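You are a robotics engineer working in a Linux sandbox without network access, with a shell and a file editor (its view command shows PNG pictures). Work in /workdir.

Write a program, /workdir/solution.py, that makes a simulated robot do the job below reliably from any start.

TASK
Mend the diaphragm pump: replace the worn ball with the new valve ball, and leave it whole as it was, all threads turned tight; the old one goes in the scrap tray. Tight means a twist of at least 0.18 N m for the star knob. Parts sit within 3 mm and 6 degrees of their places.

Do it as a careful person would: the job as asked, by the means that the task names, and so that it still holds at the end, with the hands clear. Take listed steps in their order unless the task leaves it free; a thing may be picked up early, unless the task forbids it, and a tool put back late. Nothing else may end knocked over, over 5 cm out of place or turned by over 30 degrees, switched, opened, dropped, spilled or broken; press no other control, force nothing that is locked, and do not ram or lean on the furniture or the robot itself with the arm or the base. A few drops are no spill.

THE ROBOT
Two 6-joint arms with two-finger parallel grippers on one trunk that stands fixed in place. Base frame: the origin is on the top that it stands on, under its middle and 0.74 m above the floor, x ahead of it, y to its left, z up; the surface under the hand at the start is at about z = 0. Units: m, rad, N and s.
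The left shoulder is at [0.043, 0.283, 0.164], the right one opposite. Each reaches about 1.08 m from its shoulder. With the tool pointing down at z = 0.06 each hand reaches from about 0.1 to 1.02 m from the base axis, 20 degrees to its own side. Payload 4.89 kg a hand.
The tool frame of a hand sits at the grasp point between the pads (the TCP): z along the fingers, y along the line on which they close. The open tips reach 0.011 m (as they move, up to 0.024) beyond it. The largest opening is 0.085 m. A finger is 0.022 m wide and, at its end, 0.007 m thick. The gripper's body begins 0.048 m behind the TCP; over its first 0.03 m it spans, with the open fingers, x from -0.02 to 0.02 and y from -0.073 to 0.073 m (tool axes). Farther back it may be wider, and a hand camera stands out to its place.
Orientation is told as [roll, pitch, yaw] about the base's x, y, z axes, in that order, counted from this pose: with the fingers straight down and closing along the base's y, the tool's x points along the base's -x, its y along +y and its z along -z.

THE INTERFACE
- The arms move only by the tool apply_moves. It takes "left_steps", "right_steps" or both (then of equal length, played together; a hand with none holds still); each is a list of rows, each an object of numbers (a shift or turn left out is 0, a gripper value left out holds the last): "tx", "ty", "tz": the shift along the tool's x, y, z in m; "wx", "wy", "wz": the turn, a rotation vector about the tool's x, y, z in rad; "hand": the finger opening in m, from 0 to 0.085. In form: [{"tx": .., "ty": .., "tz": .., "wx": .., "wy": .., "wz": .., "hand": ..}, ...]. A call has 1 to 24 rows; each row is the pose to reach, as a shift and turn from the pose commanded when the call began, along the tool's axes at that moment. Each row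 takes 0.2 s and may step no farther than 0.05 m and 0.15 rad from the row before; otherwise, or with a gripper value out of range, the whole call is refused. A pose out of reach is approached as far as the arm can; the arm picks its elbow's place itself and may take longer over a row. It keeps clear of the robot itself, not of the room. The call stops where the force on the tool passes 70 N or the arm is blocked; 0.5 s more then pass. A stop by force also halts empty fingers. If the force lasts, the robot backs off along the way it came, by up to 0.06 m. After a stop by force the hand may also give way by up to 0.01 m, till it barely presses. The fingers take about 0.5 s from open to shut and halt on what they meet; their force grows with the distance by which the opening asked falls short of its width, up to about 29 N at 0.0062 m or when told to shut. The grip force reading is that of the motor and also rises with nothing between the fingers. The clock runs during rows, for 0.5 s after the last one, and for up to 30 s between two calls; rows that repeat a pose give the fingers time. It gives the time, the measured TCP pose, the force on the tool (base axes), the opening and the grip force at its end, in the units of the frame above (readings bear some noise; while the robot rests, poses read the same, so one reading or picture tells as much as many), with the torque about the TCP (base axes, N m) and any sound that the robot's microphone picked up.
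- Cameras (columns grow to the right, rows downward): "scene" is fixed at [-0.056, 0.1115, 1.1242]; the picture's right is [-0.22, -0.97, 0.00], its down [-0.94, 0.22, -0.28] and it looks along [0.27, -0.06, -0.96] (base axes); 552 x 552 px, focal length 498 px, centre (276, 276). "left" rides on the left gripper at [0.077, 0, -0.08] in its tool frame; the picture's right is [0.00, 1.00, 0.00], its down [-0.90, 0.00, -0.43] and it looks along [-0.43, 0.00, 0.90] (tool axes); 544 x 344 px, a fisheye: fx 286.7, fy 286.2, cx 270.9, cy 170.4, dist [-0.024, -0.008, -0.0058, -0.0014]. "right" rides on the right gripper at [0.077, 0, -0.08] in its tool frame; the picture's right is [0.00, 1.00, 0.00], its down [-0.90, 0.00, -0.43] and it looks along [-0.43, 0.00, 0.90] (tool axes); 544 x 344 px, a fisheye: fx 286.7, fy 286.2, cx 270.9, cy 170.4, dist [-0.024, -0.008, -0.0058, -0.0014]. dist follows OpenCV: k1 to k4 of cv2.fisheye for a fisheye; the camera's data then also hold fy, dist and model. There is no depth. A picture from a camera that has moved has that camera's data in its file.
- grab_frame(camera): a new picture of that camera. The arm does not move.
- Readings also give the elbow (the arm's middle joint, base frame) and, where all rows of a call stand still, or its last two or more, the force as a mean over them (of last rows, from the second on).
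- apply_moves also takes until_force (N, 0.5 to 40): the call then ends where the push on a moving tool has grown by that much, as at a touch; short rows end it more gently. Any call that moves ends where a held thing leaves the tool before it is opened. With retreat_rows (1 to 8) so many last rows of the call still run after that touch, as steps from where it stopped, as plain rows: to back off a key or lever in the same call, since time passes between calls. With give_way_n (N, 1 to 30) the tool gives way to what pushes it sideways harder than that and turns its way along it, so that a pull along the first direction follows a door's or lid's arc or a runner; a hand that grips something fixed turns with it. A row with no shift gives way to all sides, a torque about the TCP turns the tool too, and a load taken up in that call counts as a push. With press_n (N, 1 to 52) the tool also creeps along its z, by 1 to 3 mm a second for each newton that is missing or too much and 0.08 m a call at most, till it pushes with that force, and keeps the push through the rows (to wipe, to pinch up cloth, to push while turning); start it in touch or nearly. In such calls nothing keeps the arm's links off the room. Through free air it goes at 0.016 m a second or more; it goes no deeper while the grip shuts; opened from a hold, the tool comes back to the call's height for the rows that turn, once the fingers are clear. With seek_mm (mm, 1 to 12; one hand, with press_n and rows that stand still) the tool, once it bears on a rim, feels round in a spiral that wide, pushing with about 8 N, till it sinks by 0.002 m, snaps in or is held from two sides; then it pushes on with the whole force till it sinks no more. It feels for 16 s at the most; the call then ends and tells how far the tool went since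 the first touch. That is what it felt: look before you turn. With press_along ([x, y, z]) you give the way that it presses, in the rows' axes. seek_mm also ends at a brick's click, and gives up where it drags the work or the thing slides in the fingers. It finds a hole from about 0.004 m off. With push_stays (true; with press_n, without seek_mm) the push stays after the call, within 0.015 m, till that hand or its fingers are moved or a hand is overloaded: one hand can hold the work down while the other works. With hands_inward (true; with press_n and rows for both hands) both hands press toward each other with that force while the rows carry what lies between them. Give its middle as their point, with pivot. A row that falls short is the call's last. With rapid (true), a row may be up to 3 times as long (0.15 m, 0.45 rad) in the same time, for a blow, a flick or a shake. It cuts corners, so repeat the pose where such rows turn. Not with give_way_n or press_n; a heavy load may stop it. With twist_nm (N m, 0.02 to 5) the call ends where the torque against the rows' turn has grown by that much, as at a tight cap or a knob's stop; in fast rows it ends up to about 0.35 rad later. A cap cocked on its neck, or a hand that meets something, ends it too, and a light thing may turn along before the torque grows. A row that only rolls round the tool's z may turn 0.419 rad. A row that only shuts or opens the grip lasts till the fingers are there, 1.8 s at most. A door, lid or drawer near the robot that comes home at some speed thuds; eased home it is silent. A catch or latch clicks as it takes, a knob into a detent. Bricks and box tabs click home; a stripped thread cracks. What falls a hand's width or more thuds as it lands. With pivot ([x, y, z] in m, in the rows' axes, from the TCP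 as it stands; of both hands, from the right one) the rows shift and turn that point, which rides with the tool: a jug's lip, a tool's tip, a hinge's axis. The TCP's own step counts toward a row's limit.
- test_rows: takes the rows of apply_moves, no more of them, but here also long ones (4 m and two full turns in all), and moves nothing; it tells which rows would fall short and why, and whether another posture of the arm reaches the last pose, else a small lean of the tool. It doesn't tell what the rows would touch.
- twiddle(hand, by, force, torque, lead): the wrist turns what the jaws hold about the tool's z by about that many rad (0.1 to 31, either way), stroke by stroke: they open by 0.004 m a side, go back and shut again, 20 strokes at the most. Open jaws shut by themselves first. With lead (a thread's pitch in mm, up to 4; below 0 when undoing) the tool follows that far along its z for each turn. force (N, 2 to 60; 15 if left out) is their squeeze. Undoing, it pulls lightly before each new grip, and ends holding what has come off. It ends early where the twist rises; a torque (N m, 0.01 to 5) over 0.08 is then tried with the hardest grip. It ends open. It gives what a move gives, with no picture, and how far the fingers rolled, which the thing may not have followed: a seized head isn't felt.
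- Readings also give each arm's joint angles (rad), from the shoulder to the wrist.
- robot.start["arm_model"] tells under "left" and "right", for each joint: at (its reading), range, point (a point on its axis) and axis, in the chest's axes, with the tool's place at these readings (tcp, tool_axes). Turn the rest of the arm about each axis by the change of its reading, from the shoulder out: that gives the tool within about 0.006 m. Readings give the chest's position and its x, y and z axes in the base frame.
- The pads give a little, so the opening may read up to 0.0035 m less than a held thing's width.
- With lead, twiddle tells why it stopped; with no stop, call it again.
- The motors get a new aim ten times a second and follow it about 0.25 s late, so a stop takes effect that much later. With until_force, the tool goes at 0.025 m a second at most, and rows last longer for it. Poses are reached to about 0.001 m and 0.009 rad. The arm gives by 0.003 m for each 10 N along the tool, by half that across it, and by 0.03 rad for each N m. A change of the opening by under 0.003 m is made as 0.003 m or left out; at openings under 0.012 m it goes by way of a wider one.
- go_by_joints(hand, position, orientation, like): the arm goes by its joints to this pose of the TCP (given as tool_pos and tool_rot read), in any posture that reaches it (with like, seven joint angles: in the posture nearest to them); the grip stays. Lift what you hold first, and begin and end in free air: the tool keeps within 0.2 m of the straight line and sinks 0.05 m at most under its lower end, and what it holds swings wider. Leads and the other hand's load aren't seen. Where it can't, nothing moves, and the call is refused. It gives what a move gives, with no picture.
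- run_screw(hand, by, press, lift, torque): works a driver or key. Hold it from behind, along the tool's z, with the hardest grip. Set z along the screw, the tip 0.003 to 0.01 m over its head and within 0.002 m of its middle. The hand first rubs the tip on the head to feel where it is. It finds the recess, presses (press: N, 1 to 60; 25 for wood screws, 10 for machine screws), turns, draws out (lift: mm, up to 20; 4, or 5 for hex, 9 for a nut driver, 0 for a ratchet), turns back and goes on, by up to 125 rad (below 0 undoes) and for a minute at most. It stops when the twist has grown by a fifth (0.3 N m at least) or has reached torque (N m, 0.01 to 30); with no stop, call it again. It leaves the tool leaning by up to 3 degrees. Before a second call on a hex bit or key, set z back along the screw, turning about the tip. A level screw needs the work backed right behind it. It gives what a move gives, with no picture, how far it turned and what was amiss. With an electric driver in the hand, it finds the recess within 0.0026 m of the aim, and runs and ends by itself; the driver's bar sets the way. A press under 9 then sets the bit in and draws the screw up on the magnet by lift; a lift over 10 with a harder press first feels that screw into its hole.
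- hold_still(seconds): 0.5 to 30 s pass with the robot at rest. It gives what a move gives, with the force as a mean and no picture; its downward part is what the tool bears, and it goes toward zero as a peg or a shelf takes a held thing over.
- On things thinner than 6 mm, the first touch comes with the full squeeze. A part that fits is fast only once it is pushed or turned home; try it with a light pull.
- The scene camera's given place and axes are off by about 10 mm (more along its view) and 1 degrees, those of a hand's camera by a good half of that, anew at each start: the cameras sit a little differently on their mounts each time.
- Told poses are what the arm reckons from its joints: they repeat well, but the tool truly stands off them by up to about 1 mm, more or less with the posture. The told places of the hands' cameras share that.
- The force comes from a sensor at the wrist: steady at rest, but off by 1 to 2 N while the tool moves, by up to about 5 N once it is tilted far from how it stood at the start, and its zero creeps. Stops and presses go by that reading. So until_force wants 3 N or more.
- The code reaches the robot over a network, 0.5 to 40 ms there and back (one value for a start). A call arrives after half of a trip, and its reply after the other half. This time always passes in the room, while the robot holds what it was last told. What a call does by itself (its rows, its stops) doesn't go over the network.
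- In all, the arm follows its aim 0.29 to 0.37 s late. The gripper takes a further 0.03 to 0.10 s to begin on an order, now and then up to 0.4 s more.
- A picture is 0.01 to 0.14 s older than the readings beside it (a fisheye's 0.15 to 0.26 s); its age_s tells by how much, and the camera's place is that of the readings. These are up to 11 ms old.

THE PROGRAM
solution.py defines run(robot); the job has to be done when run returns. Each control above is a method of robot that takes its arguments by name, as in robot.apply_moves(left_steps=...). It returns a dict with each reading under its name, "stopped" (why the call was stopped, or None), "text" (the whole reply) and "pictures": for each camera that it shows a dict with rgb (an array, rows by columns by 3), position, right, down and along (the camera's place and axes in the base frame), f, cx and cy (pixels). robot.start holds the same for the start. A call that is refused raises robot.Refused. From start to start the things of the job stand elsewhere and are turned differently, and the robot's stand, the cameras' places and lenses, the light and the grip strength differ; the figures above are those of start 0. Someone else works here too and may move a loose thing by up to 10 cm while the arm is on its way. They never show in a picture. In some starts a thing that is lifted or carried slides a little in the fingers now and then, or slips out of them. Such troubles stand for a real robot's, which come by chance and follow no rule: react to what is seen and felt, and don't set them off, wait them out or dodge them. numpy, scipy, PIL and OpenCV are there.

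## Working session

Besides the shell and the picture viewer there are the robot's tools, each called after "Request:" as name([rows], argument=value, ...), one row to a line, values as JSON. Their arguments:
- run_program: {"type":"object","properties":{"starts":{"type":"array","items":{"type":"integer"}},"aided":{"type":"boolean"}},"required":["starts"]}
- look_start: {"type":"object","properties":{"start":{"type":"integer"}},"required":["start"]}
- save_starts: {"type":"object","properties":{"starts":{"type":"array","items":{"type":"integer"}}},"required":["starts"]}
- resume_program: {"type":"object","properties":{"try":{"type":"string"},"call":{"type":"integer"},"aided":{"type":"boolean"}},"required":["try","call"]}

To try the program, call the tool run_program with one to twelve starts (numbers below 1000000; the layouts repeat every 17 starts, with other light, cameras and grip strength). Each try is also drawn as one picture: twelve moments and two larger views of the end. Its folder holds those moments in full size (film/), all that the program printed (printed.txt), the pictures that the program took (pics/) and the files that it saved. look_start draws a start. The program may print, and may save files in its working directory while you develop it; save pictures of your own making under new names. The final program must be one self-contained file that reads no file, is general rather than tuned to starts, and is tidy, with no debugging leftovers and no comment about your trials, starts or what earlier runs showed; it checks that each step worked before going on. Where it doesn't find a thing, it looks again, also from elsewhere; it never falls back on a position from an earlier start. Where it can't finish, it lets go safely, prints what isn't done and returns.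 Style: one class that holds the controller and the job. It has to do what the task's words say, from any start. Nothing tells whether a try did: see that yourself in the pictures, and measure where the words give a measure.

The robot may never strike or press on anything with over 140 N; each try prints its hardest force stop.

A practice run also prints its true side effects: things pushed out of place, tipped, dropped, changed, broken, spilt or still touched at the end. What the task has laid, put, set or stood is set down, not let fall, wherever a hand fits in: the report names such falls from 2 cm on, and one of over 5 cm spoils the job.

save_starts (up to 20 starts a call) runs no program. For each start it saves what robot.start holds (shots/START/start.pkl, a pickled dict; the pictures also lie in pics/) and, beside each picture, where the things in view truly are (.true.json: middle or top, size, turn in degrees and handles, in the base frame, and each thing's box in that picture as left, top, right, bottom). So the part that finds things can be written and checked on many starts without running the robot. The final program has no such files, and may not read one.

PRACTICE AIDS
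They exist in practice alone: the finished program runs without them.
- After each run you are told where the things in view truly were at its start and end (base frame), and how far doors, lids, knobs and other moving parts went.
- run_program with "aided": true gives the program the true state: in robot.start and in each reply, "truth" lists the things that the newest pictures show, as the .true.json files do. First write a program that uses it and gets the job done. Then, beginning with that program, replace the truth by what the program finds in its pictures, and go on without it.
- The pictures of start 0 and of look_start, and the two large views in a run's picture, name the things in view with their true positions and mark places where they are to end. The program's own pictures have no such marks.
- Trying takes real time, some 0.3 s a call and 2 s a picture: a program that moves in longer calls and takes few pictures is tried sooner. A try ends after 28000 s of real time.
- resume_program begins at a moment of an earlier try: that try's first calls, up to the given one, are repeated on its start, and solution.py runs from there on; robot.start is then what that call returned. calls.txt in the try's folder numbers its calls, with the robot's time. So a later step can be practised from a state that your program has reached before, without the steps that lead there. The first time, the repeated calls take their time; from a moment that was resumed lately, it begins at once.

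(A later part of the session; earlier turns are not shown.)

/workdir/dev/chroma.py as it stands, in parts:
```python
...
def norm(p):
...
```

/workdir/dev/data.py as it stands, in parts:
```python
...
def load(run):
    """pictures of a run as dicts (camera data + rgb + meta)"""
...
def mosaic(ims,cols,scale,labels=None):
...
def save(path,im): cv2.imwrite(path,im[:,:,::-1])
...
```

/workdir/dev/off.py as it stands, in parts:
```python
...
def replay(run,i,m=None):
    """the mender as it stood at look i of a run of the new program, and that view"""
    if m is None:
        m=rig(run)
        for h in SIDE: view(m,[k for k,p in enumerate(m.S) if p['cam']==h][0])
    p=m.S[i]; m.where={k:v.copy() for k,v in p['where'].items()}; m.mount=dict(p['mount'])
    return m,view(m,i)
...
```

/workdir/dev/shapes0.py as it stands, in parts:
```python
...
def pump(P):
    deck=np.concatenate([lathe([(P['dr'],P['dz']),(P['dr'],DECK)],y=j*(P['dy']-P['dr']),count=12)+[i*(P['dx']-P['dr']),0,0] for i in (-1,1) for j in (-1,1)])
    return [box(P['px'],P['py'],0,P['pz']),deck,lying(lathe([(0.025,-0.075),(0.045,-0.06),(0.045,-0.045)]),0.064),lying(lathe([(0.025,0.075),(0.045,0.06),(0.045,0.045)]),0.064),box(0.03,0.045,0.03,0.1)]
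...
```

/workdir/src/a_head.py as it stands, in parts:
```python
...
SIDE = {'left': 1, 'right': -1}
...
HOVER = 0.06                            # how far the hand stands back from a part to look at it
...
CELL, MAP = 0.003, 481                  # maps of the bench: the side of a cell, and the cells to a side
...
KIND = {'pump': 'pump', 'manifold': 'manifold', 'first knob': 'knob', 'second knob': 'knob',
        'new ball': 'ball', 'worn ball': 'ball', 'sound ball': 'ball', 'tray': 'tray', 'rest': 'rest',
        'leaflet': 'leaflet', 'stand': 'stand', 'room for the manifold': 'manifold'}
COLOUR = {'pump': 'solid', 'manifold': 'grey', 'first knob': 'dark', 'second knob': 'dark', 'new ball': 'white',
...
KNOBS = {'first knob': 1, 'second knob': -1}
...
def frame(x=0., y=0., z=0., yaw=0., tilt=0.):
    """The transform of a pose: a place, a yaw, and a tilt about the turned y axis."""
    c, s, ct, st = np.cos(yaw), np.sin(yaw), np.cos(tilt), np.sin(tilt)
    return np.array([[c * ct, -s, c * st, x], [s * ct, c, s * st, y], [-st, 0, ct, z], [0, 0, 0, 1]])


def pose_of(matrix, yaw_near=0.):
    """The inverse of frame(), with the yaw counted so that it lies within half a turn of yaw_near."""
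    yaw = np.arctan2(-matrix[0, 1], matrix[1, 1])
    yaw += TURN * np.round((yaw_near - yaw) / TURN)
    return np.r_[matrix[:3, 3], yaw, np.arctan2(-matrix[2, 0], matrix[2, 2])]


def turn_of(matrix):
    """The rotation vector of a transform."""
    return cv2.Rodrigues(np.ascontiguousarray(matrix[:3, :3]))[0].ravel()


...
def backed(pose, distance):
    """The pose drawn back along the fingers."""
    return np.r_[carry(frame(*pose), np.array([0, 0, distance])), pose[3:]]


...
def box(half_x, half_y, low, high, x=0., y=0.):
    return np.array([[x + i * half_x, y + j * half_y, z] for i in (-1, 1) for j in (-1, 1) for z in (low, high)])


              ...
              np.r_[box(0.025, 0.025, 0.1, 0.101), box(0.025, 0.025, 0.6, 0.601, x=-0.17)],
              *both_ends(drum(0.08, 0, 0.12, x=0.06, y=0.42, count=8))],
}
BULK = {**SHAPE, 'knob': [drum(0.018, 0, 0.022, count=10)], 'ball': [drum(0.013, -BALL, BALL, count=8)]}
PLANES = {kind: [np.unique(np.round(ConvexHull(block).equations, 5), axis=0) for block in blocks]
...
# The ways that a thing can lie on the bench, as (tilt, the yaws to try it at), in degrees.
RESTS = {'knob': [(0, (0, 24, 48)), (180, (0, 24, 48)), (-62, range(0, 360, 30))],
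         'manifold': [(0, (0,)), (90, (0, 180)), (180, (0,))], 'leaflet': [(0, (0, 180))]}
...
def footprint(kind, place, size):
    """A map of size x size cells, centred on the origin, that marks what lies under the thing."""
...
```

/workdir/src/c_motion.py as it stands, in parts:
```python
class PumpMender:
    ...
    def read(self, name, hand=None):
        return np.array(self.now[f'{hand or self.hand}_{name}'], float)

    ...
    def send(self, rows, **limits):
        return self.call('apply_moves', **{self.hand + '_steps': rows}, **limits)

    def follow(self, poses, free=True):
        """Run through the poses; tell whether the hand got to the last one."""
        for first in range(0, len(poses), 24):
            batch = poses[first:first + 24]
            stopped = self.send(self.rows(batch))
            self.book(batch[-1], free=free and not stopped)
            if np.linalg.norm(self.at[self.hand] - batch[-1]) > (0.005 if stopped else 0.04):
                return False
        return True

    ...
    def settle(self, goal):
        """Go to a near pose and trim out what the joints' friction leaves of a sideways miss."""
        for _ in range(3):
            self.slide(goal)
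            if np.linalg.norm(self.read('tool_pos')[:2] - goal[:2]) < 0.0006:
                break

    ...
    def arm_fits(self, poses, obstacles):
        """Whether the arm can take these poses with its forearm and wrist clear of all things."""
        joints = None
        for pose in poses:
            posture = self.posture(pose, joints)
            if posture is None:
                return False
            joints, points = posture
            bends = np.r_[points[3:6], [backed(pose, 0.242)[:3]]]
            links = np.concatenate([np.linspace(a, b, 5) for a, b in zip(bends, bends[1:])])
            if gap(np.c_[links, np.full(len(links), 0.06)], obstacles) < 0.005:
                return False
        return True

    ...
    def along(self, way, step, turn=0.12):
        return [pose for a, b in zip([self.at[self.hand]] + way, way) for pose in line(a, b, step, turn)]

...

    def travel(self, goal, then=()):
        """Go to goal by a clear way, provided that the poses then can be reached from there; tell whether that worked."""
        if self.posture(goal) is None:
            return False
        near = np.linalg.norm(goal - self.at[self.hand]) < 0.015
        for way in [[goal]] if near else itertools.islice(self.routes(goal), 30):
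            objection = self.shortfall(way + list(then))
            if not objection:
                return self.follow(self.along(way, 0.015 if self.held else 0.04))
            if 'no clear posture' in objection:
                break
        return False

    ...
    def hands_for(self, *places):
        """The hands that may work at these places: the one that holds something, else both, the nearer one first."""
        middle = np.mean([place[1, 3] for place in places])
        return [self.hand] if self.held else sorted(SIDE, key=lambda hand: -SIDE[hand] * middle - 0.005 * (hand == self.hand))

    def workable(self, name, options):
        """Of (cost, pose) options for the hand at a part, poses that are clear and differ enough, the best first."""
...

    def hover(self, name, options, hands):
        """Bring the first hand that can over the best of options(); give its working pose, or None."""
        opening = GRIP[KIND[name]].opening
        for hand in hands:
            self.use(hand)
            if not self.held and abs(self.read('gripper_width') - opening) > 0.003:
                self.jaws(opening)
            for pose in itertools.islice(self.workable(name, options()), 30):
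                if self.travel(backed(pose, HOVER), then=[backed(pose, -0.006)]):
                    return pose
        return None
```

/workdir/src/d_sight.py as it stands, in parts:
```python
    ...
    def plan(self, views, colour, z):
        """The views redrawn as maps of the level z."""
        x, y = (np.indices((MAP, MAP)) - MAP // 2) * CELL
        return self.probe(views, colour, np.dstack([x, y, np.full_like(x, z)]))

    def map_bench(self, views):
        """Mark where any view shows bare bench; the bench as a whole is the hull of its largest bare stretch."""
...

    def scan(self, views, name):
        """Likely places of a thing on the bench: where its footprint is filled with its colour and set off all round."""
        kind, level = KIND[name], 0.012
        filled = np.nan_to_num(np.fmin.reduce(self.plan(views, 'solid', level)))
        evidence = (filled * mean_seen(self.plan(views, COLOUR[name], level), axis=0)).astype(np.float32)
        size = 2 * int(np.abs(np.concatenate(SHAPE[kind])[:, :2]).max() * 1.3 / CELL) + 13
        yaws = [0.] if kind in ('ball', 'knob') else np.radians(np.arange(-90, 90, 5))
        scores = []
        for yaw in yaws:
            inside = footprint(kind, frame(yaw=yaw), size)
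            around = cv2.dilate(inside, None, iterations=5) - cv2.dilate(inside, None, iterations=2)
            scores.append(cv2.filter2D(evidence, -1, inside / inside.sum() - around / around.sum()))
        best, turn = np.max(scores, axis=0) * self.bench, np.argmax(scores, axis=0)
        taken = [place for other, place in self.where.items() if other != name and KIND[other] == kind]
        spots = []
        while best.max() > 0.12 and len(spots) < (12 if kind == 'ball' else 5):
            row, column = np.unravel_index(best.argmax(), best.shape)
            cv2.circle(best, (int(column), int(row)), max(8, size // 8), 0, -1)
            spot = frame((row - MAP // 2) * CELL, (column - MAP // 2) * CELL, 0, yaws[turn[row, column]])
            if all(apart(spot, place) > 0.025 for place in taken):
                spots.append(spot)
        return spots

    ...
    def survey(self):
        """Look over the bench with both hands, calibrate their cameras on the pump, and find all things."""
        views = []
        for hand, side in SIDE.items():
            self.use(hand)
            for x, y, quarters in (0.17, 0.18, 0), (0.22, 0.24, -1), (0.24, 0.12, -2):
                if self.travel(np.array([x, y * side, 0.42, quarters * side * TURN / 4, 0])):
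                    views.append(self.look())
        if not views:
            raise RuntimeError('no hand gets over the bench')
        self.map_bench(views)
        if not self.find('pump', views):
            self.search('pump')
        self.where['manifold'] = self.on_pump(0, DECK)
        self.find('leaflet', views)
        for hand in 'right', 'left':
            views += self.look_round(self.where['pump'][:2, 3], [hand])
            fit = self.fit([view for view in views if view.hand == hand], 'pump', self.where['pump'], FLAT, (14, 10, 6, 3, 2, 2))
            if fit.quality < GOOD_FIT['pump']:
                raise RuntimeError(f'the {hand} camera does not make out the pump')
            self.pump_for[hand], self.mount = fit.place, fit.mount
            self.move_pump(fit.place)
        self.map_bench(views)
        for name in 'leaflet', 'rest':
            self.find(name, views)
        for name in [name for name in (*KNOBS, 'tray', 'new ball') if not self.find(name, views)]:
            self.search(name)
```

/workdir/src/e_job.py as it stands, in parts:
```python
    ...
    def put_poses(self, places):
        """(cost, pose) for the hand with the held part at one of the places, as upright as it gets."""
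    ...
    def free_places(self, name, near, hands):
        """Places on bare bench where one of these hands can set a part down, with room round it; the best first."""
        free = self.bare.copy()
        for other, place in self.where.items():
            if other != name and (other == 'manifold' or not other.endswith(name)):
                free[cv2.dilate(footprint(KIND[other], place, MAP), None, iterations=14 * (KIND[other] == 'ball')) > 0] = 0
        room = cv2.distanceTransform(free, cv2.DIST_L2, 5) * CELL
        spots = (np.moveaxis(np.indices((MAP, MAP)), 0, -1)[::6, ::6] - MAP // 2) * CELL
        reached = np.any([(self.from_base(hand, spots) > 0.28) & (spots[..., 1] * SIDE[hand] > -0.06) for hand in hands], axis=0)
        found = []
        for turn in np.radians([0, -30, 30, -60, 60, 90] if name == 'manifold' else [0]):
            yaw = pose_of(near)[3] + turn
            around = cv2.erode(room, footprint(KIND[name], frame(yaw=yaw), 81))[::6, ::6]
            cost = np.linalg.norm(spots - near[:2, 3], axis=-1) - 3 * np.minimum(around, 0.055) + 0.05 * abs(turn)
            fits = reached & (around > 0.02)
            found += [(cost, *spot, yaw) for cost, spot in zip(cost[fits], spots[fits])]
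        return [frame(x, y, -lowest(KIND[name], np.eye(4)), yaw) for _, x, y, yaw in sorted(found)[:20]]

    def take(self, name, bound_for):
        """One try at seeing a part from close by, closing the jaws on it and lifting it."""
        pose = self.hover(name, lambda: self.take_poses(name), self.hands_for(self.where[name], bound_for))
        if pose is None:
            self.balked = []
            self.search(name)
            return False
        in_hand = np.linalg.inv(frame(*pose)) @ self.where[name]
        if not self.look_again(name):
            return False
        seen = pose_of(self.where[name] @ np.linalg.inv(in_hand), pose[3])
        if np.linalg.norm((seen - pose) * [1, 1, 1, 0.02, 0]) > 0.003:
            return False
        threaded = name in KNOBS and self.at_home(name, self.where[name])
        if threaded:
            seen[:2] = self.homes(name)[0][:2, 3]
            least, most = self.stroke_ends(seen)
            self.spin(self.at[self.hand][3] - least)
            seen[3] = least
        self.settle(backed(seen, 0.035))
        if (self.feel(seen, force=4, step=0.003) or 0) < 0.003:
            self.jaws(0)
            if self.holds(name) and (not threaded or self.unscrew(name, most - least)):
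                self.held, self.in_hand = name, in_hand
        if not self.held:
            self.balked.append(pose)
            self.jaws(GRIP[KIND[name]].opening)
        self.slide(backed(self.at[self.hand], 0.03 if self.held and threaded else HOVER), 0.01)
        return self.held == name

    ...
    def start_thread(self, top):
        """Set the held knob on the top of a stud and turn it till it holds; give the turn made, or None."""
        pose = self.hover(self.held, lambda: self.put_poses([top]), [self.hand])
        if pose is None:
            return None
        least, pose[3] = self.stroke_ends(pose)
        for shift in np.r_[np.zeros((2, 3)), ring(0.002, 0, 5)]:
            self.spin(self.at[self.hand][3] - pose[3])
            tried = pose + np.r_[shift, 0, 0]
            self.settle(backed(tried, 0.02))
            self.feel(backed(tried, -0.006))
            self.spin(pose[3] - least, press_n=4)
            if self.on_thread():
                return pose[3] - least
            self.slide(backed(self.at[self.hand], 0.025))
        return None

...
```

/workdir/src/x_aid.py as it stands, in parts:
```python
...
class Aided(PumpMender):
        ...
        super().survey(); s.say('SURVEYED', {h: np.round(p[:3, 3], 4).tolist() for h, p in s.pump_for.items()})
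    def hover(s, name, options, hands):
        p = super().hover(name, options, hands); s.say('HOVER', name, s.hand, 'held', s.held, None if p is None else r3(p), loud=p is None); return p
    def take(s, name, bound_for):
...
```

```bash
cd /workdir; cat dev/off.py dev/data.py dev/mk.sh dev/ev.sh dev/lg.sh dev/o4.py; ls runs | tail -20; df -h /workdir | tail -1
```

```text
"""offline harness: the real class, fed with recorded pictures"""
import sys,pickle,time,re,glob,json,numpy as np,cv2
sys.path.insert(0,'/workdir/dev')
from sol import *
from data import load,mosaic,save
np.set_printoptions(suppress=True,linewidth=200,precision=4)
class Fake:
    class Refused(Exception): pass
    def __init__(s,n): s.start=pickle.load(open(f'/workdir/shots/{n%17}/start.pkl','rb'))
    def hold_still(s,seconds): return dict(s.p['read'],stopped=None,text='')
    def grab_frame(s,camera): return {'pictures':{camera:s.p}}
def rig(run):
    n=int(re.search(r'start(\d+)',run).group(1)); r=Fake(n); m=PumpMender(r); m.S=load('/workdir/runs/'+run); m.n=n
    for p in m.S: p['tag']={'s':'survey','c':'pump'}[p['tag'][0]] if re.fullmatch('[sc]\\d',p['tag']) else p['tag']
    return m
def view(m,i):
    p=m.S[i]; m.robot.p=p; m.hand=p['cam']; m.held=p.get('held'); m.in_hand=p.get('in_hand',np.eye(4))
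    v=m.look(); v.p=p; v.rgb=p['rgb']; v.i=i; m.held=None
    return v
TRUE = {'knob': ('star knob',), 'manifold': ('outlet manifold',), 'ball': ('valve ball', 'worn ball'),
        'tray': ('scrap tray',), 'rest': ('ball rest',), 'leaflet': ('leaflet',),'pump':('outlet manifold',)}
def true_place(t, kind):
    if 'top' in t: return frame(t['top'][0], t['top'][1], 0, np.radians(t['yaw'] + 90))
    c = np.array(t['centre']); yaw = np.radians(t['yaw'])
    if kind == 'ball': return frame(*c)
    if kind == 'knob': return frame(*c, yaw) @ frame(-0.0012, 0, -0.011)
    return frame(c[0], c[1], 0 if kind=='pump' else c[2] - t['size'][2] / 2, yaw + np.pi / 2)
def err(name,place,views):
    kind=KIND[name]; ts=[t for v in views for t in (v.p['truth'] or []) if t['name'] in TRUE[kind] and (t['name']=='worn ball')==(name=='worn ball')]
    if not ts: return 'no truth'
    t=min(ts,key=lambda t:apart(true_place(t,kind),place)); T=true_place(t,kind)
    per={'knob':72,'ball':1e-9}.get(kind,180)
    dy=(np.degrees(pose_of(place)[3]-pose_of(T)[3])+per/2)%per-per/2
    return 'd(mm) %s dyaw %.1f tilt %.0f/%s'%(np.round((place-T)[:3,3]*1000,1),dy,np.degrees(np.arccos(np.clip(place[2,2],-1,1))),t.get('tilt'))
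def overlay(m,v,names=None,scale=2):
    im=cv2.resize(v.rgb,None,fx=scale,fy=scale,interpolation=cv2.INTER_CUBIC)
    for name,place in (names or m.where).items():
        for b in SHAPE[KIND[name]]:
            q=carry(m.to_camera(v)@place,b)
            if q[:,2].max()<0.01: continue
            u=lens(v,rim(q)[0]); cv2.polylines(im,[(((u+0.5)*scale-0.5)*8).astype(np.int32)],True,(255,255,0),1,cv2.LINE_AA,3)
    return im
def surveyed(run,npump=3):
    m=rig(run); V=[view(m,i) for i,p in enumerate(m.S) if p['tag']=='survey']
    m.map_bench(V); m.find('pump',V); m.where['manifold']=m.on_pump(0,DECK)
    for hand in 'right','left':
        V+=[view(m,i) for i,p in enumerate(m.S) if p['tag']=='pump' and p['cam']==hand][:npump]
        f=m.fit([v for v in V if v.hand==hand],'pump',m.where['pump'],FLAT,(14,10,6,3,2,2)); m.mount=f.mount; m.hand=hand; m.move_pump(f.place); m.pump_for[hand]=f.place
    m.map_bench(V)
    return m,V
def closeup(m,v,name,place,half=60,scale=4,reach=2):
    """crops of picture, solid map and colour map with the outline's points"""
    c=lens(v,carry(m.to_camera(v),place[:3,3][None]+[0,0,0.005]))[0].round().astype(int)
    pts,out,miss,st,so,co=edges(v,[carry(m.to_camera(v)@place,b) for b in SHAPE[KIND[name]]],COLOUR[name],reach)
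    ims=[]
    for k,a in enumerate((v.rgb,v.maps['solid'],v.maps[COLOUR[name]])):
        if a.ndim==2: a=np.where(np.isnan(a)[...,None],[0,0,90],np.nan_to_num(a)[...,None]*255).astype(np.uint8)
        else: a=(255*(a/255.)**0.7).astype(np.uint8)
        a=cv2.warpAffine(a,np.array([[scale,0,(half-c[0])*scale+(scale-1)/2],[0,scale,(half-c[1])*scale+(scale-1)/2]],float),(2*half*scale,)*2,flags=cv2.INTER_CUBIC)
        if k<2:
          for u,s,mi in zip(lens(v,pts),st,miss):
            cv2.circle(a,tuple(((u-c+half)*scale+(scale-1)/2).round().astype(int).tolist()),2,(255,0,0) if s==0 else (255,255,0) if abs(mi)>1.5 else (0,255,0) if s>0.45 else (0,200,255),-1)
        ims.append(a)
    return ims
def truth_place(p,name,near=None):
    kind=KIND[name]; ts=[t for t in p['truth'] if t['name'] in TRUE[kind] and (t['name']=='worn ball')==(name=='worn ball')]
    near=p['where'][name] if near is None else near
    return min((true_place(t,kind) for t in ts),key=lambda P:apart(P,near))
def replay(run,i,m=None):
    """the mender as it stood at look i of a run of the new program, and that view"""
    if m is None:
        m=rig(run)
        for h in SIDE: view(m,[k for k,p in enumerate(m.S) if p['cam']==h][0])
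    p=m.S[i]; m.where={k:v.copy() for k,v in p['where'].items()}; m.mount=dict(p['mount'])
    return m,view(m,i)
def zoom(m,v,centre,half,blocks,size=400,gamma=0.6):
    eye=np.linalg.inv(m.to_camera(v)); d=centre-eye[:3,3]; dist=np.linalg.norm(d); z=d/dist; x=np.cross(z,[0,0,1.]); x/=np.linalg.norm(x); y=np.cross(z,x)
    g=np.linspace(-half,half,size); X,Y=np.meshgrid(g,g); pts=centre+X[...,None]*x+Y[...,None]*y
    im=cv2.remap(v.rgb,lens(v,carry(np.linalg.inv(eye),pts)),None,cv2.INTER_CUBIC); im=(255*(im/255.)**gamma).astype(np.uint8)
    for p in blocks:
        q=(p-eye[:3,3])@np.array([x,y,z]).T; u=(q[:,:2]/q[:,2:]*dist/half+1)*(size-1)/2
        cv2.polylines(im,[(cv2.convexHull(u.astype(np.float32))*8).astype(np.int32)],True,(0,255,255),1,cv2.LINE_AA,3)
    return im
def between(run,a,b):
    m,_=replay(run,0); V=[]
    for i,p in enumerate(m.S):
        if a<p['clock']<b: m,v=replay(run,i,m); V.append(v)
    return m,V
import sys,glob,json,pickle,os,cv2,numpy as np
def load(run):
    """pictures of a run as dicts (camera data + rgb + meta)"""
    if os.path.exists(run+'/shots.pkl'): return pickle.load(open(run+'/shots.pkl','rb'))
    meta=pickle.load(open(run+'/meta.pkl','rb'))
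    files=sorted((f for f in glob.glob(run+'/pics/*.png') if not os.path.basename(f).startswith('000_')),key=lambda f:int(os.path.basename(f).split('_')[0]))
    out=[]
    for m,f in zip(meta,files[-len(meta):] if len(files)>len(meta) else files):
        p=json.load(open(f[:-4]+'.json')); p['rgb']=cv2.imread(f)[:,:,::-1].copy(); p.update(m); p['file']=f
        for k in ('position','right','down','along','dist'):
            if k in p: p[k]=np.array(p[k])
        out.append(p)
    return out
def mosaic(ims,cols,scale,labels=None):
    H=max(i.shape[0] for i in ims);W=max(i.shape[1] for i in ims); out=[]
    for k,i in enumerate(ims):
        c=np.zeros((H,W,3),np.uint8);c[:i.shape[0],:i.shape[1]]=i
        c=cv2.resize(c,None,fx=scale,fy=scale,interpolation=cv2.INTER_CUBIC if scale>=1 else cv2.INTER_AREA)
        if labels: cv2.putText(c,str(labels[k]),(4,14),cv2.FONT_HERSHEY_SIMPLEX,0.45,(255,255,0),1,cv2.LINE_AA)
        out.append(c)
    while len(out)%cols: out.append(np.zeros_like(out[0]))
    return np.vstack([np.hstack(out[r:r+cols]) for r in range(0,len(out),cols)])
def save(path,im): cv2.imwrite(path,im[:,:,::-1])
if __name__=='__main__':
    S=load(sys.argv[1]); cols=int(sys.argv[3]); scale=float(sys.argv[4])
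    idx=[int(a) for a in sys.argv[5:]] or range(len(S))
    save(sys.argv[2],mosaic([S[i]['rgb'] for i in idx],cols,scale,[f"{i} {S[i]['cam']} {S[i]['tag']}" for i in idx]))
#!/bin/sh
# mk.sh [aid] : build solution.py (with the logging subclass if "aid") and dev/sol.py
cd /workdir
cat src/a_head.py src/b_vision.py src/c_motion.py src/d_sight.py src/e_job.py > dev/sol.py
if [ "$1" = aid ]; then cat dev/sol.py src/x_aid.py > solution.py; fi
if [ "$1" = final ]; then cp dev/sol.py solution.py; fi
#!/bin/sh
# ev.sh rundir from to : events only
awk -v a=$2 -v b=$3 '$1+0>=a && $1+0<=b' $1/log.txt | grep -v -e apply_moves -e hold_still -e LOOK -e 'NOT IN' -e twiddle | sed "s/; the commanded pose.* \[/ [/; s/(the readings are.* \[/[/; s/  */ /g" | cut -c1-${4:-170}
#!/bin/sh
# lg.sh rundir from to : the log between two clock times, shortened
awk -v a=$2 -v b=$3 '$1+0>=a && $1+0<=b' $1/log.txt | grep -v -e hold_still -e 'NOT IN' | sed "s/stopped in row \([0-9]*\) ([a-z]* hand): the force on the tool changed.*/TOUCH \1/; s/apply_moves//; s/'size': \[[^]]*\], //; s/  */ /g" | cut -c1-${4:-210}
from off import *
ims=[]
for a in sys.argv[1:]:
    run,i=a.split(':'); m,v=replay(run,int(i)); name=v.p['tag'].split(' ',1)[1]; f=m.fit([v],name,m.where[name],FLAT); print(run,i,name,f.quality,err(name,f.place,[v]))
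    ims+=[cv2.resize(v.rgb,(446,282))[:,82:364]]+closeup(m,v,name,f.place,*((140,1) if name=='manifold' else (47,3)))
save('../v/a.png',mosaic(ims,4,1))
014_start4
014_start6
015_start1
015_start3
015_start4
015_start6
016_start0
016_start3
017_start1
017_start11
017_start12
017_start13
017_start15
017_start2
017_start4
017_start5
017_start6
017_start7
017_start8
017_start9
/dev/vda        252G  2.1G   80G   3% /
```

View /workdir/start0/pics/000_scene.png

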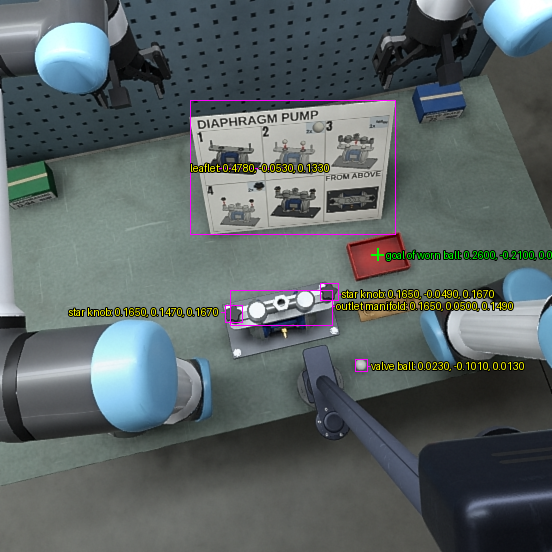

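```bash
cd /workdir/dev; sh mk.sh; cat > p1.py <<'E'
from off import *
ims=[]
for run in ['017_start2','017_start9','017_start11','017_start15','017_start8','017_start1']:
    m,_=replay(run,0); V=[]
    for i,p in enumerate(m.S[:12]):
        m,v=replay(run,i,m); V.append(v)
    m.mount=m.S[13]['mount']; m.where=m.S[13]['where']; m.map_bench(V)
    seen=(~np.isnan(m.plan(V,'solid',0))).any(axis=0)
    im=np.dstack([m.bare*120+m.bench*100,m.bare*200,seen*120]).astype(np.uint8)
    for n,pl in m.where.items():
        im[footprint(KIND[n],pl,MAP)>0]//=2; im[footprint(KIND[n],pl,MAP)>0]+=np.uint8([0,0,120])
    ims.append(im[::-1,::-1].copy())
    pts=(np.argwhere(m.bench)-MAP//2)*CELL
    print(run,pts.min(0),pts.max(0),cv2.minAreaRect(pts.astype(np.float32)))
save('../v/a.png',mosaic(ims,3,0.9))
E
python3 p1.py; ls ../runs/017_start11 ../runs/017_start11/film
```

```text
017_start2 [-0.051 -0.657] [0.702 0.72 ] ((0.3255000114440918, 0.031500041484832764), (1.377000093460083, 0.753000020980835), 90.0)
017_start9 [-0.048 -0.651] [0.699 0.72 ] ((0.3255000114440918, 0.03450000286102295), (1.371000051498413, 0.746999979019165), 90.0)
017_start11 [-0.399 -0.72 ] [0.351 0.648] ((-0.024000048637390137, -0.036000072956085205), (0.7499998807907104, 1.367999792098999), -0.0)
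017_start15 [-0.399 -0.72 ] [0.351 0.648] ((-0.024000048637390137, -0.036000072956085205), (0.7499998807907104, 1.367999792098999), 0.0)
017_start8 [-0.405 -0.72 ] [0.351 0.651] ((-0.02681824564933777, -0.03397113084793091), (1.3724007606506348, 0.753856360912323), 89.7149429321289)
017_start1 [-0.051 -0.651] [0.699 0.72 ] ((0.3240000009536743, 0.03450000286102295), (1.371000051498413, 0.75), 90.0)
../runs/017_start11:
calls.txt
film
film.png
log.txt
meta.pkl
pics
printed.txt
solution.py

../runs/017_start11/film:
00_0s.png
01_41s.png
02_91s.png
03_129s.png
04_185s.png
05_293s.png
06_409s.png
07_639s.png
08_761s.png
09_900s.png
10_1125s.png
11_1262s.png
```

View /workdir/v/a.png

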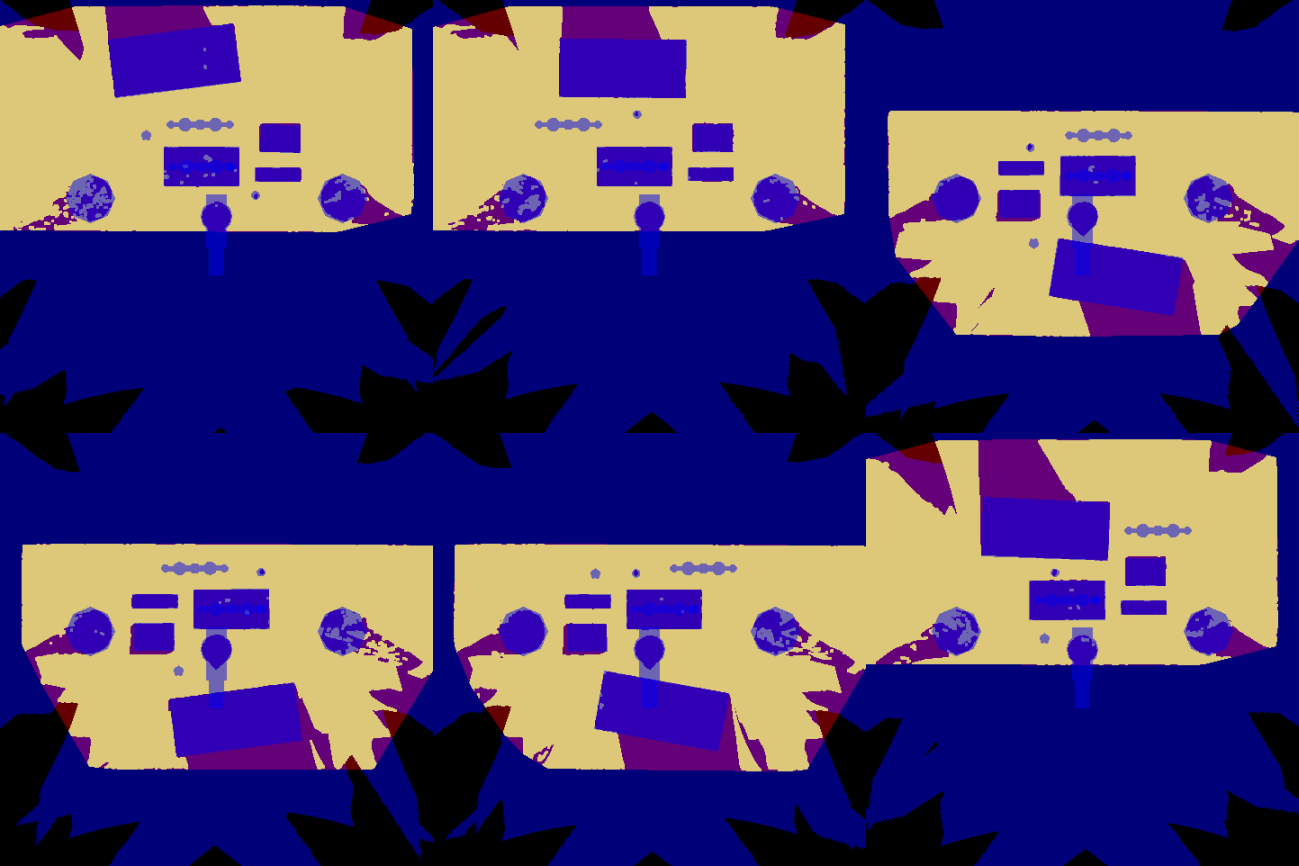

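```bash
cd /workdir; python3 - <<'E'
import cv2,numpy as np
a=[cv2.imread(f'runs/017_start11/film/{n}.png') for n in ('05_293s','06_409s')]
print(a[0].shape); cv2.imwrite('v/a.png',np.hstack(a))
E
python3 - <<'E'
import pickle,numpy as np
s=pickle.load(open('/workdir/shots/11/start.pkl','rb'))
np.set_printoptions(suppress=True,precision=3)
for h in ('left',):
    for k,v in s['arm_model'][h].items(): print(k,np.array(v))
E
```

```text
(400, 640, 3)
at [-0.001 -0.144  0.     1.504  1.36   1.569 -0.002]
range [[-2.967  2.967]
 [-1.658  1.955]
 [ 0.     0.   ]
 [ 0.035  2.862]
 [-1.152  4.765]
 [-2.967  2.967]
 [-3.054  3.054]]
point [[ 0.06   0.42   0.   ]
 [ 0.06   0.282  0.   ]
 [ 0.06   0.282  0.   ]
 [-0.001  0.413  0.421]
 [ 0.382  0.413  0.503]
 [ 0.382  0.286  0.503]
 [ 0.482  0.286  0.403]]
axis [[ 0.     0.    -1.   ]
 [-0.001  1.     0.   ]
 [ 0.     0.     0.   ]
 [-0.001  1.     0.   ]
 [ 0.001 -1.     0.   ]
 [ 1.     0.001  0.   ]
 [-0.     0.002  1.   ]]
slides [False False False False False False False]
tcp [0.482 0.286 0.261]
tool_axes [[-1.     0.001 -0.   ]
 [ 0.001  1.    -0.002]
 [ 0.    -0.002 -1.   ]]
```

View /workdir/v/a.png

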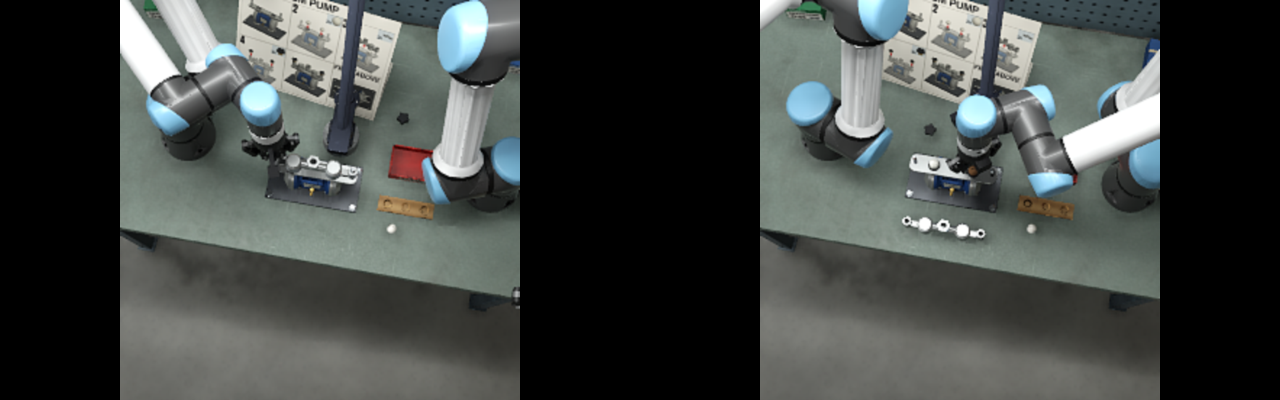

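```bash
cd /workdir; cp -r src src_v2; python3 - <<'E'
import re
def sub(f,a,b,n=1):
    s=open(f).read(); assert s.count(a)>=1,(f,a); open(f,'w').write(s.replace(a,b) if n==0 else s.replace(a,b,n))
A,C,D,J='src/a_head.py','src/c_motion.py','src/d_sight.py','src/e_job.py'
sub(A,"'leaflet': 'leaflet', 'stand': 'stand', 'room","'leaflet': 'leaflet', 'stand': 'stand', 'wall': 'wall', 'room")
sub(A,"""count=8))],
}""","""count=8))],
    'wall': [box(0.1, 1, 0, 1.5, x=0.09), box(0.06, 1, 0, 0.12, x=-0.06)],     # with what is stored along it
}""")
sub(A,"(-62, range(0, 360, 30))],","(-58, range(0, 360, 30)), (-90, range(0, 360, 30))],")
sub(C,'''        for first in range(0, len(poses), 24):
            batch = poses[first:first + 24]
            stopped = self.send(self.rows(batch))
''','''        askew = np.linalg.inv(frame(*self.at[self.hand])) @ self.aim[self.hand]
        for _ in range(int(np.linalg.norm(turn_of(askew)) / 0.03)):
            self.level()
        for first in range(0, len(poses), 24):
            batch = poses[first:first + 24]
            stopped = self.send(self.rows(batch))
''') if 0 else None
sub(C,'''        for first in range(0, len(poses), 24):
            batch = poses[first:first + 24]
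            stopped = self.send(self.rows(batch))
''','''        for first in range(0, len(poses), 20):
            batch = poses[first:first + 20]
            rows = self.rows(batch)
            parts = min(5, 1 + int(np.linalg.norm([rows[0][key] for key in ('wx', 'wy', 'wz')]) / 0.14))
            lead_in = [{key: value * part / parts for key, value in rows[0].items()} for part in range(1, parts)]
            stopped = self.send(lead_in + rows)
''')
sub(C,'''with its forearm and wrist clear''','''with its elbow, forearm and wrist clear''')
sub(C,'''            bends = np.r_[points[3:6], [backed(pose, 0.242)[:3]]]
''','''            bends = np.r_[[points[3] + points[1] - points[0]], points[3:6], [backed(pose, 0.242)[:3]]]
''')
sub(C,'''            if not objection:
                return self.follow(self.along(way, 0.015 if self.held else 0.04))
''','''            if not objection:
                return self.venture(self.along(way, 0.015 if self.held else 0.04))
''')
sub(C,'''    def travel(self, goal, then=()):''','''    def venture(self, poses):
        """Follow the poses; where the arm doesn't get through, come back the same way."""
        passed = [self.at[self.hand]] + poses
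        if self.follow(poses):
            return True
        self.hitches += 1
        reached = np.argmin(np.linalg.norm((passed - self.at[self.hand]) * [1, 1, 1, 0.1, 0.1], axis=1))
        self.follow(self.along(passed[:max(reached, 1)][::-1], 0.04))
        if self.hitches > 6:
            raise RuntimeError('the arms keep being stopped on their way')
        return False

    def travel(self, goal, then=()):''')
sub(C,'''        self.where = {'stand\'''','''        self.hitches = 0                                             # how often an arm was stopped on its way
        self.where = {'stand\'''')
sub(C,'''    def hover(self, name, options, hands):''','''    def hover(self, name, options, hands, height=HOVER):''')
sub(C,'''self.travel(backed(pose, HOVER), then''','''self.travel(backed(pose, height), then''')
sub(D,'''    def scan(self, views, name):''','''    def place_wall(self):
        """The wall rises from that long side of the bench which is farther from the pump."""
        corners = cv2.boxPoints(cv2.minAreaRect(((np.argwhere(self.bench) - MAP // 2) * CELL).astype(np.float32)))
        centre, middles = corners.mean(axis=0), (corners + np.roll(corners, 1, axis=0)) / 2
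        long_sides = sorted(middles, key=lambda middle: np.linalg.norm(middle - centre))[:2]
        back = max(long_sides, key=lambda middle: np.linalg.norm(middle - self.where['pump'][:2, 3]))
        self.where['wall'] = frame(*back, 0, np.arctan2(*(back - centre)[::-1]))

    def scan(self, views, name):''')
sub(D,'''        self.map_bench(views)
        for name in 'leaflet', 'rest':''','''        self.map_bench(views)
        self.place_wall()
        for name in 'leaflet', 'rest':''')
sub(J,'''        spots = (np.moveaxis(''','''        awkward = sum(footprint(other, self.where[other], MAP) for other in ('stand', 'leaflet') if other in self.where)
        lost = np.maximum(1 - self.bench, 0.5 * (cv2.dilate(awkward, None, iterations=12) > 0))
        peril = cv2.GaussianBlur(lost, (0, 0), 0.1 / CELL)[::6, ::6]    # that a part which falls there is lost
        spots = (np.moveaxis(''')
sub(J,"- 3 * np.minimum(around, 0.055) + 0.05 * abs(turn)","- 3 * np.minimum(around, 0.04) + peril + 0.05 * abs(turn)")
sub(J,"0.03 if self.held and threaded else HOVER","0.015 if self.held and threaded else HOVER")
sub(J,"lambda: self.put_poses([top]), [self.hand])","lambda: self.put_poses([top]), [self.hand], 0.02)")
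sub(J,"self.settle(backed(tried, 0.02))","self.settle(backed(tried, 0.015))")
sub('src/x_aid.py',"""def hover(s, name, options, hands):
        p = super().hover(name, options, hands)""","""def hover(s, name, options, hands, *a):
        p = super().hover(name, options, hands, *a)""")
E
sh dev/mk.sh; cd dev; cat > p2.py <<'E'
from off import *
ims=[]
for run in ['017_start2','017_start9','017_start12','017_start11','017_start15','017_start8','017_start1','017_start4','017_start7']:
    m,_=replay(run,0); V=[]
    for i,p in enumerate(m.S[:12]):
        m,v=replay(run,i,m); V.append(v)
    m.mount=m.S[12]['mount']; m.where=dict(m.S[12]['where']); m.map_bench(V); m.place_wall()
    m.where.pop('room for the manifold',None)
    m.where['room for the manifold']=m.free_places('manifold',m.where['pump'],SIDE)[0]
    out=[]
    for k in KNOBS:
        home=m.where[k]; h=m.hands_for(home)[0]; m.hand=h; m.held=k; m.in_hand=frame(z=-0.029)
        pose=next(m.workable(k,m.put_poses(m.free_places(k,home,[h])))); m.held=None; m.where[k]=frame(*pose[:2]); out+=[h,pose.round(3)]
    print(run,pose_of(m.where['wall']).round(2),*out,pose_of(m.where['room for the manifold']).round(3))
    im=np.dstack([m.bare*120+m.bench*100,m.bare*200,m.bare*120]).astype(np.uint8)
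    for n,pl in m.where.items():
        im[footprint(KIND[n],pl,MAP)>0]//=2; im[footprint(KIND[n],pl,MAP)>0]+=np.uint8([0,0,120])
    ims.append(im[::-1,::-1][40:360,60:420].copy())
save('../v/a.png',mosaic(ims,3,1))
E
python3 p2.py
```

```text
017_start2 [0.7  0.03 0.   0.   0.  ] left [ 0.252  0.216  0.029 -1.567 -0.   ] right [ 0.36  -0.126  0.029  0.32  -0.   ] [ 0.288  0.018 -0.    -0.     0.   ]
017_start9 [0.7  0.03 0.   0.   0.  ] left [ 0.324  0.288  0.029  0.325 -0.   ] right [ 0.288 -0.072  0.029  0.948 -0.   ] [ 0.27   0.234 -0.     0.524  0.   ]
017_start12 [0.7  0.03 0.   0.   0.  ] left [ 0.252  0.216  0.029 -2.199 -0.   ] right [ 0.288 -0.09   0.029 -1.56  -0.   ] [ 0.378 -0.234 -0.     0.     0.   ]
017_start11 [-0.4  -0.04  0.   -3.14  0.  ] left [-0.09   0.18   0.029  0.312 -0.   ] right [ 0.252 -0.216  0.029  0.944 -0.   ] [ 0.252 -0.054 -0.    -0.001  0.   ]
017_start15 [-0.4  -0.04  0.   -3.14  0.  ] left [ 0.252  0.216  0.029 -0.948 -0.   ] right [ 0.    -0.144  0.029  0.935 -0.   ] [ 0.252  0.054 -0.     0.002  0.   ]
017_start8 [-0.4  -0.03  0.    3.14  0.  ] left [ 0.234  0.162  0.029 -0.312 -0.   ] right [ 0.    -0.144  0.029  0.934 -0.   ] [ 0.252 -0.162 -0.     0.     0.   ]
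017_start1 [0.7  0.03 0.   0.   0.  ] left [ 0.252  0.216  0.029  1.569 -0.   ] right [ 0.072 -0.126  0.029 -0.322 -0.   ] [ 0.378 -0.252 -0.     0.     0.   ]
017_start4 [0.7  0.03 0.   0.   0.  ] left [ 0.252  0.216  0.029  1.568 -0.   ] right [ 0.324 -0.126  0.029 -0.304 -0.   ] [ 0.288  0.036 -0.     0.001  0.   ]
017_start7 [0.7  0.03 0.   0.   0.  ] left [ 0.306  0.27   0.029  0.934 -0.   ] right [ 0.072 -0.126  0.029  0.317 -0.   ] [ 0.288  0.108 -0.     0.002  0.   ]
```

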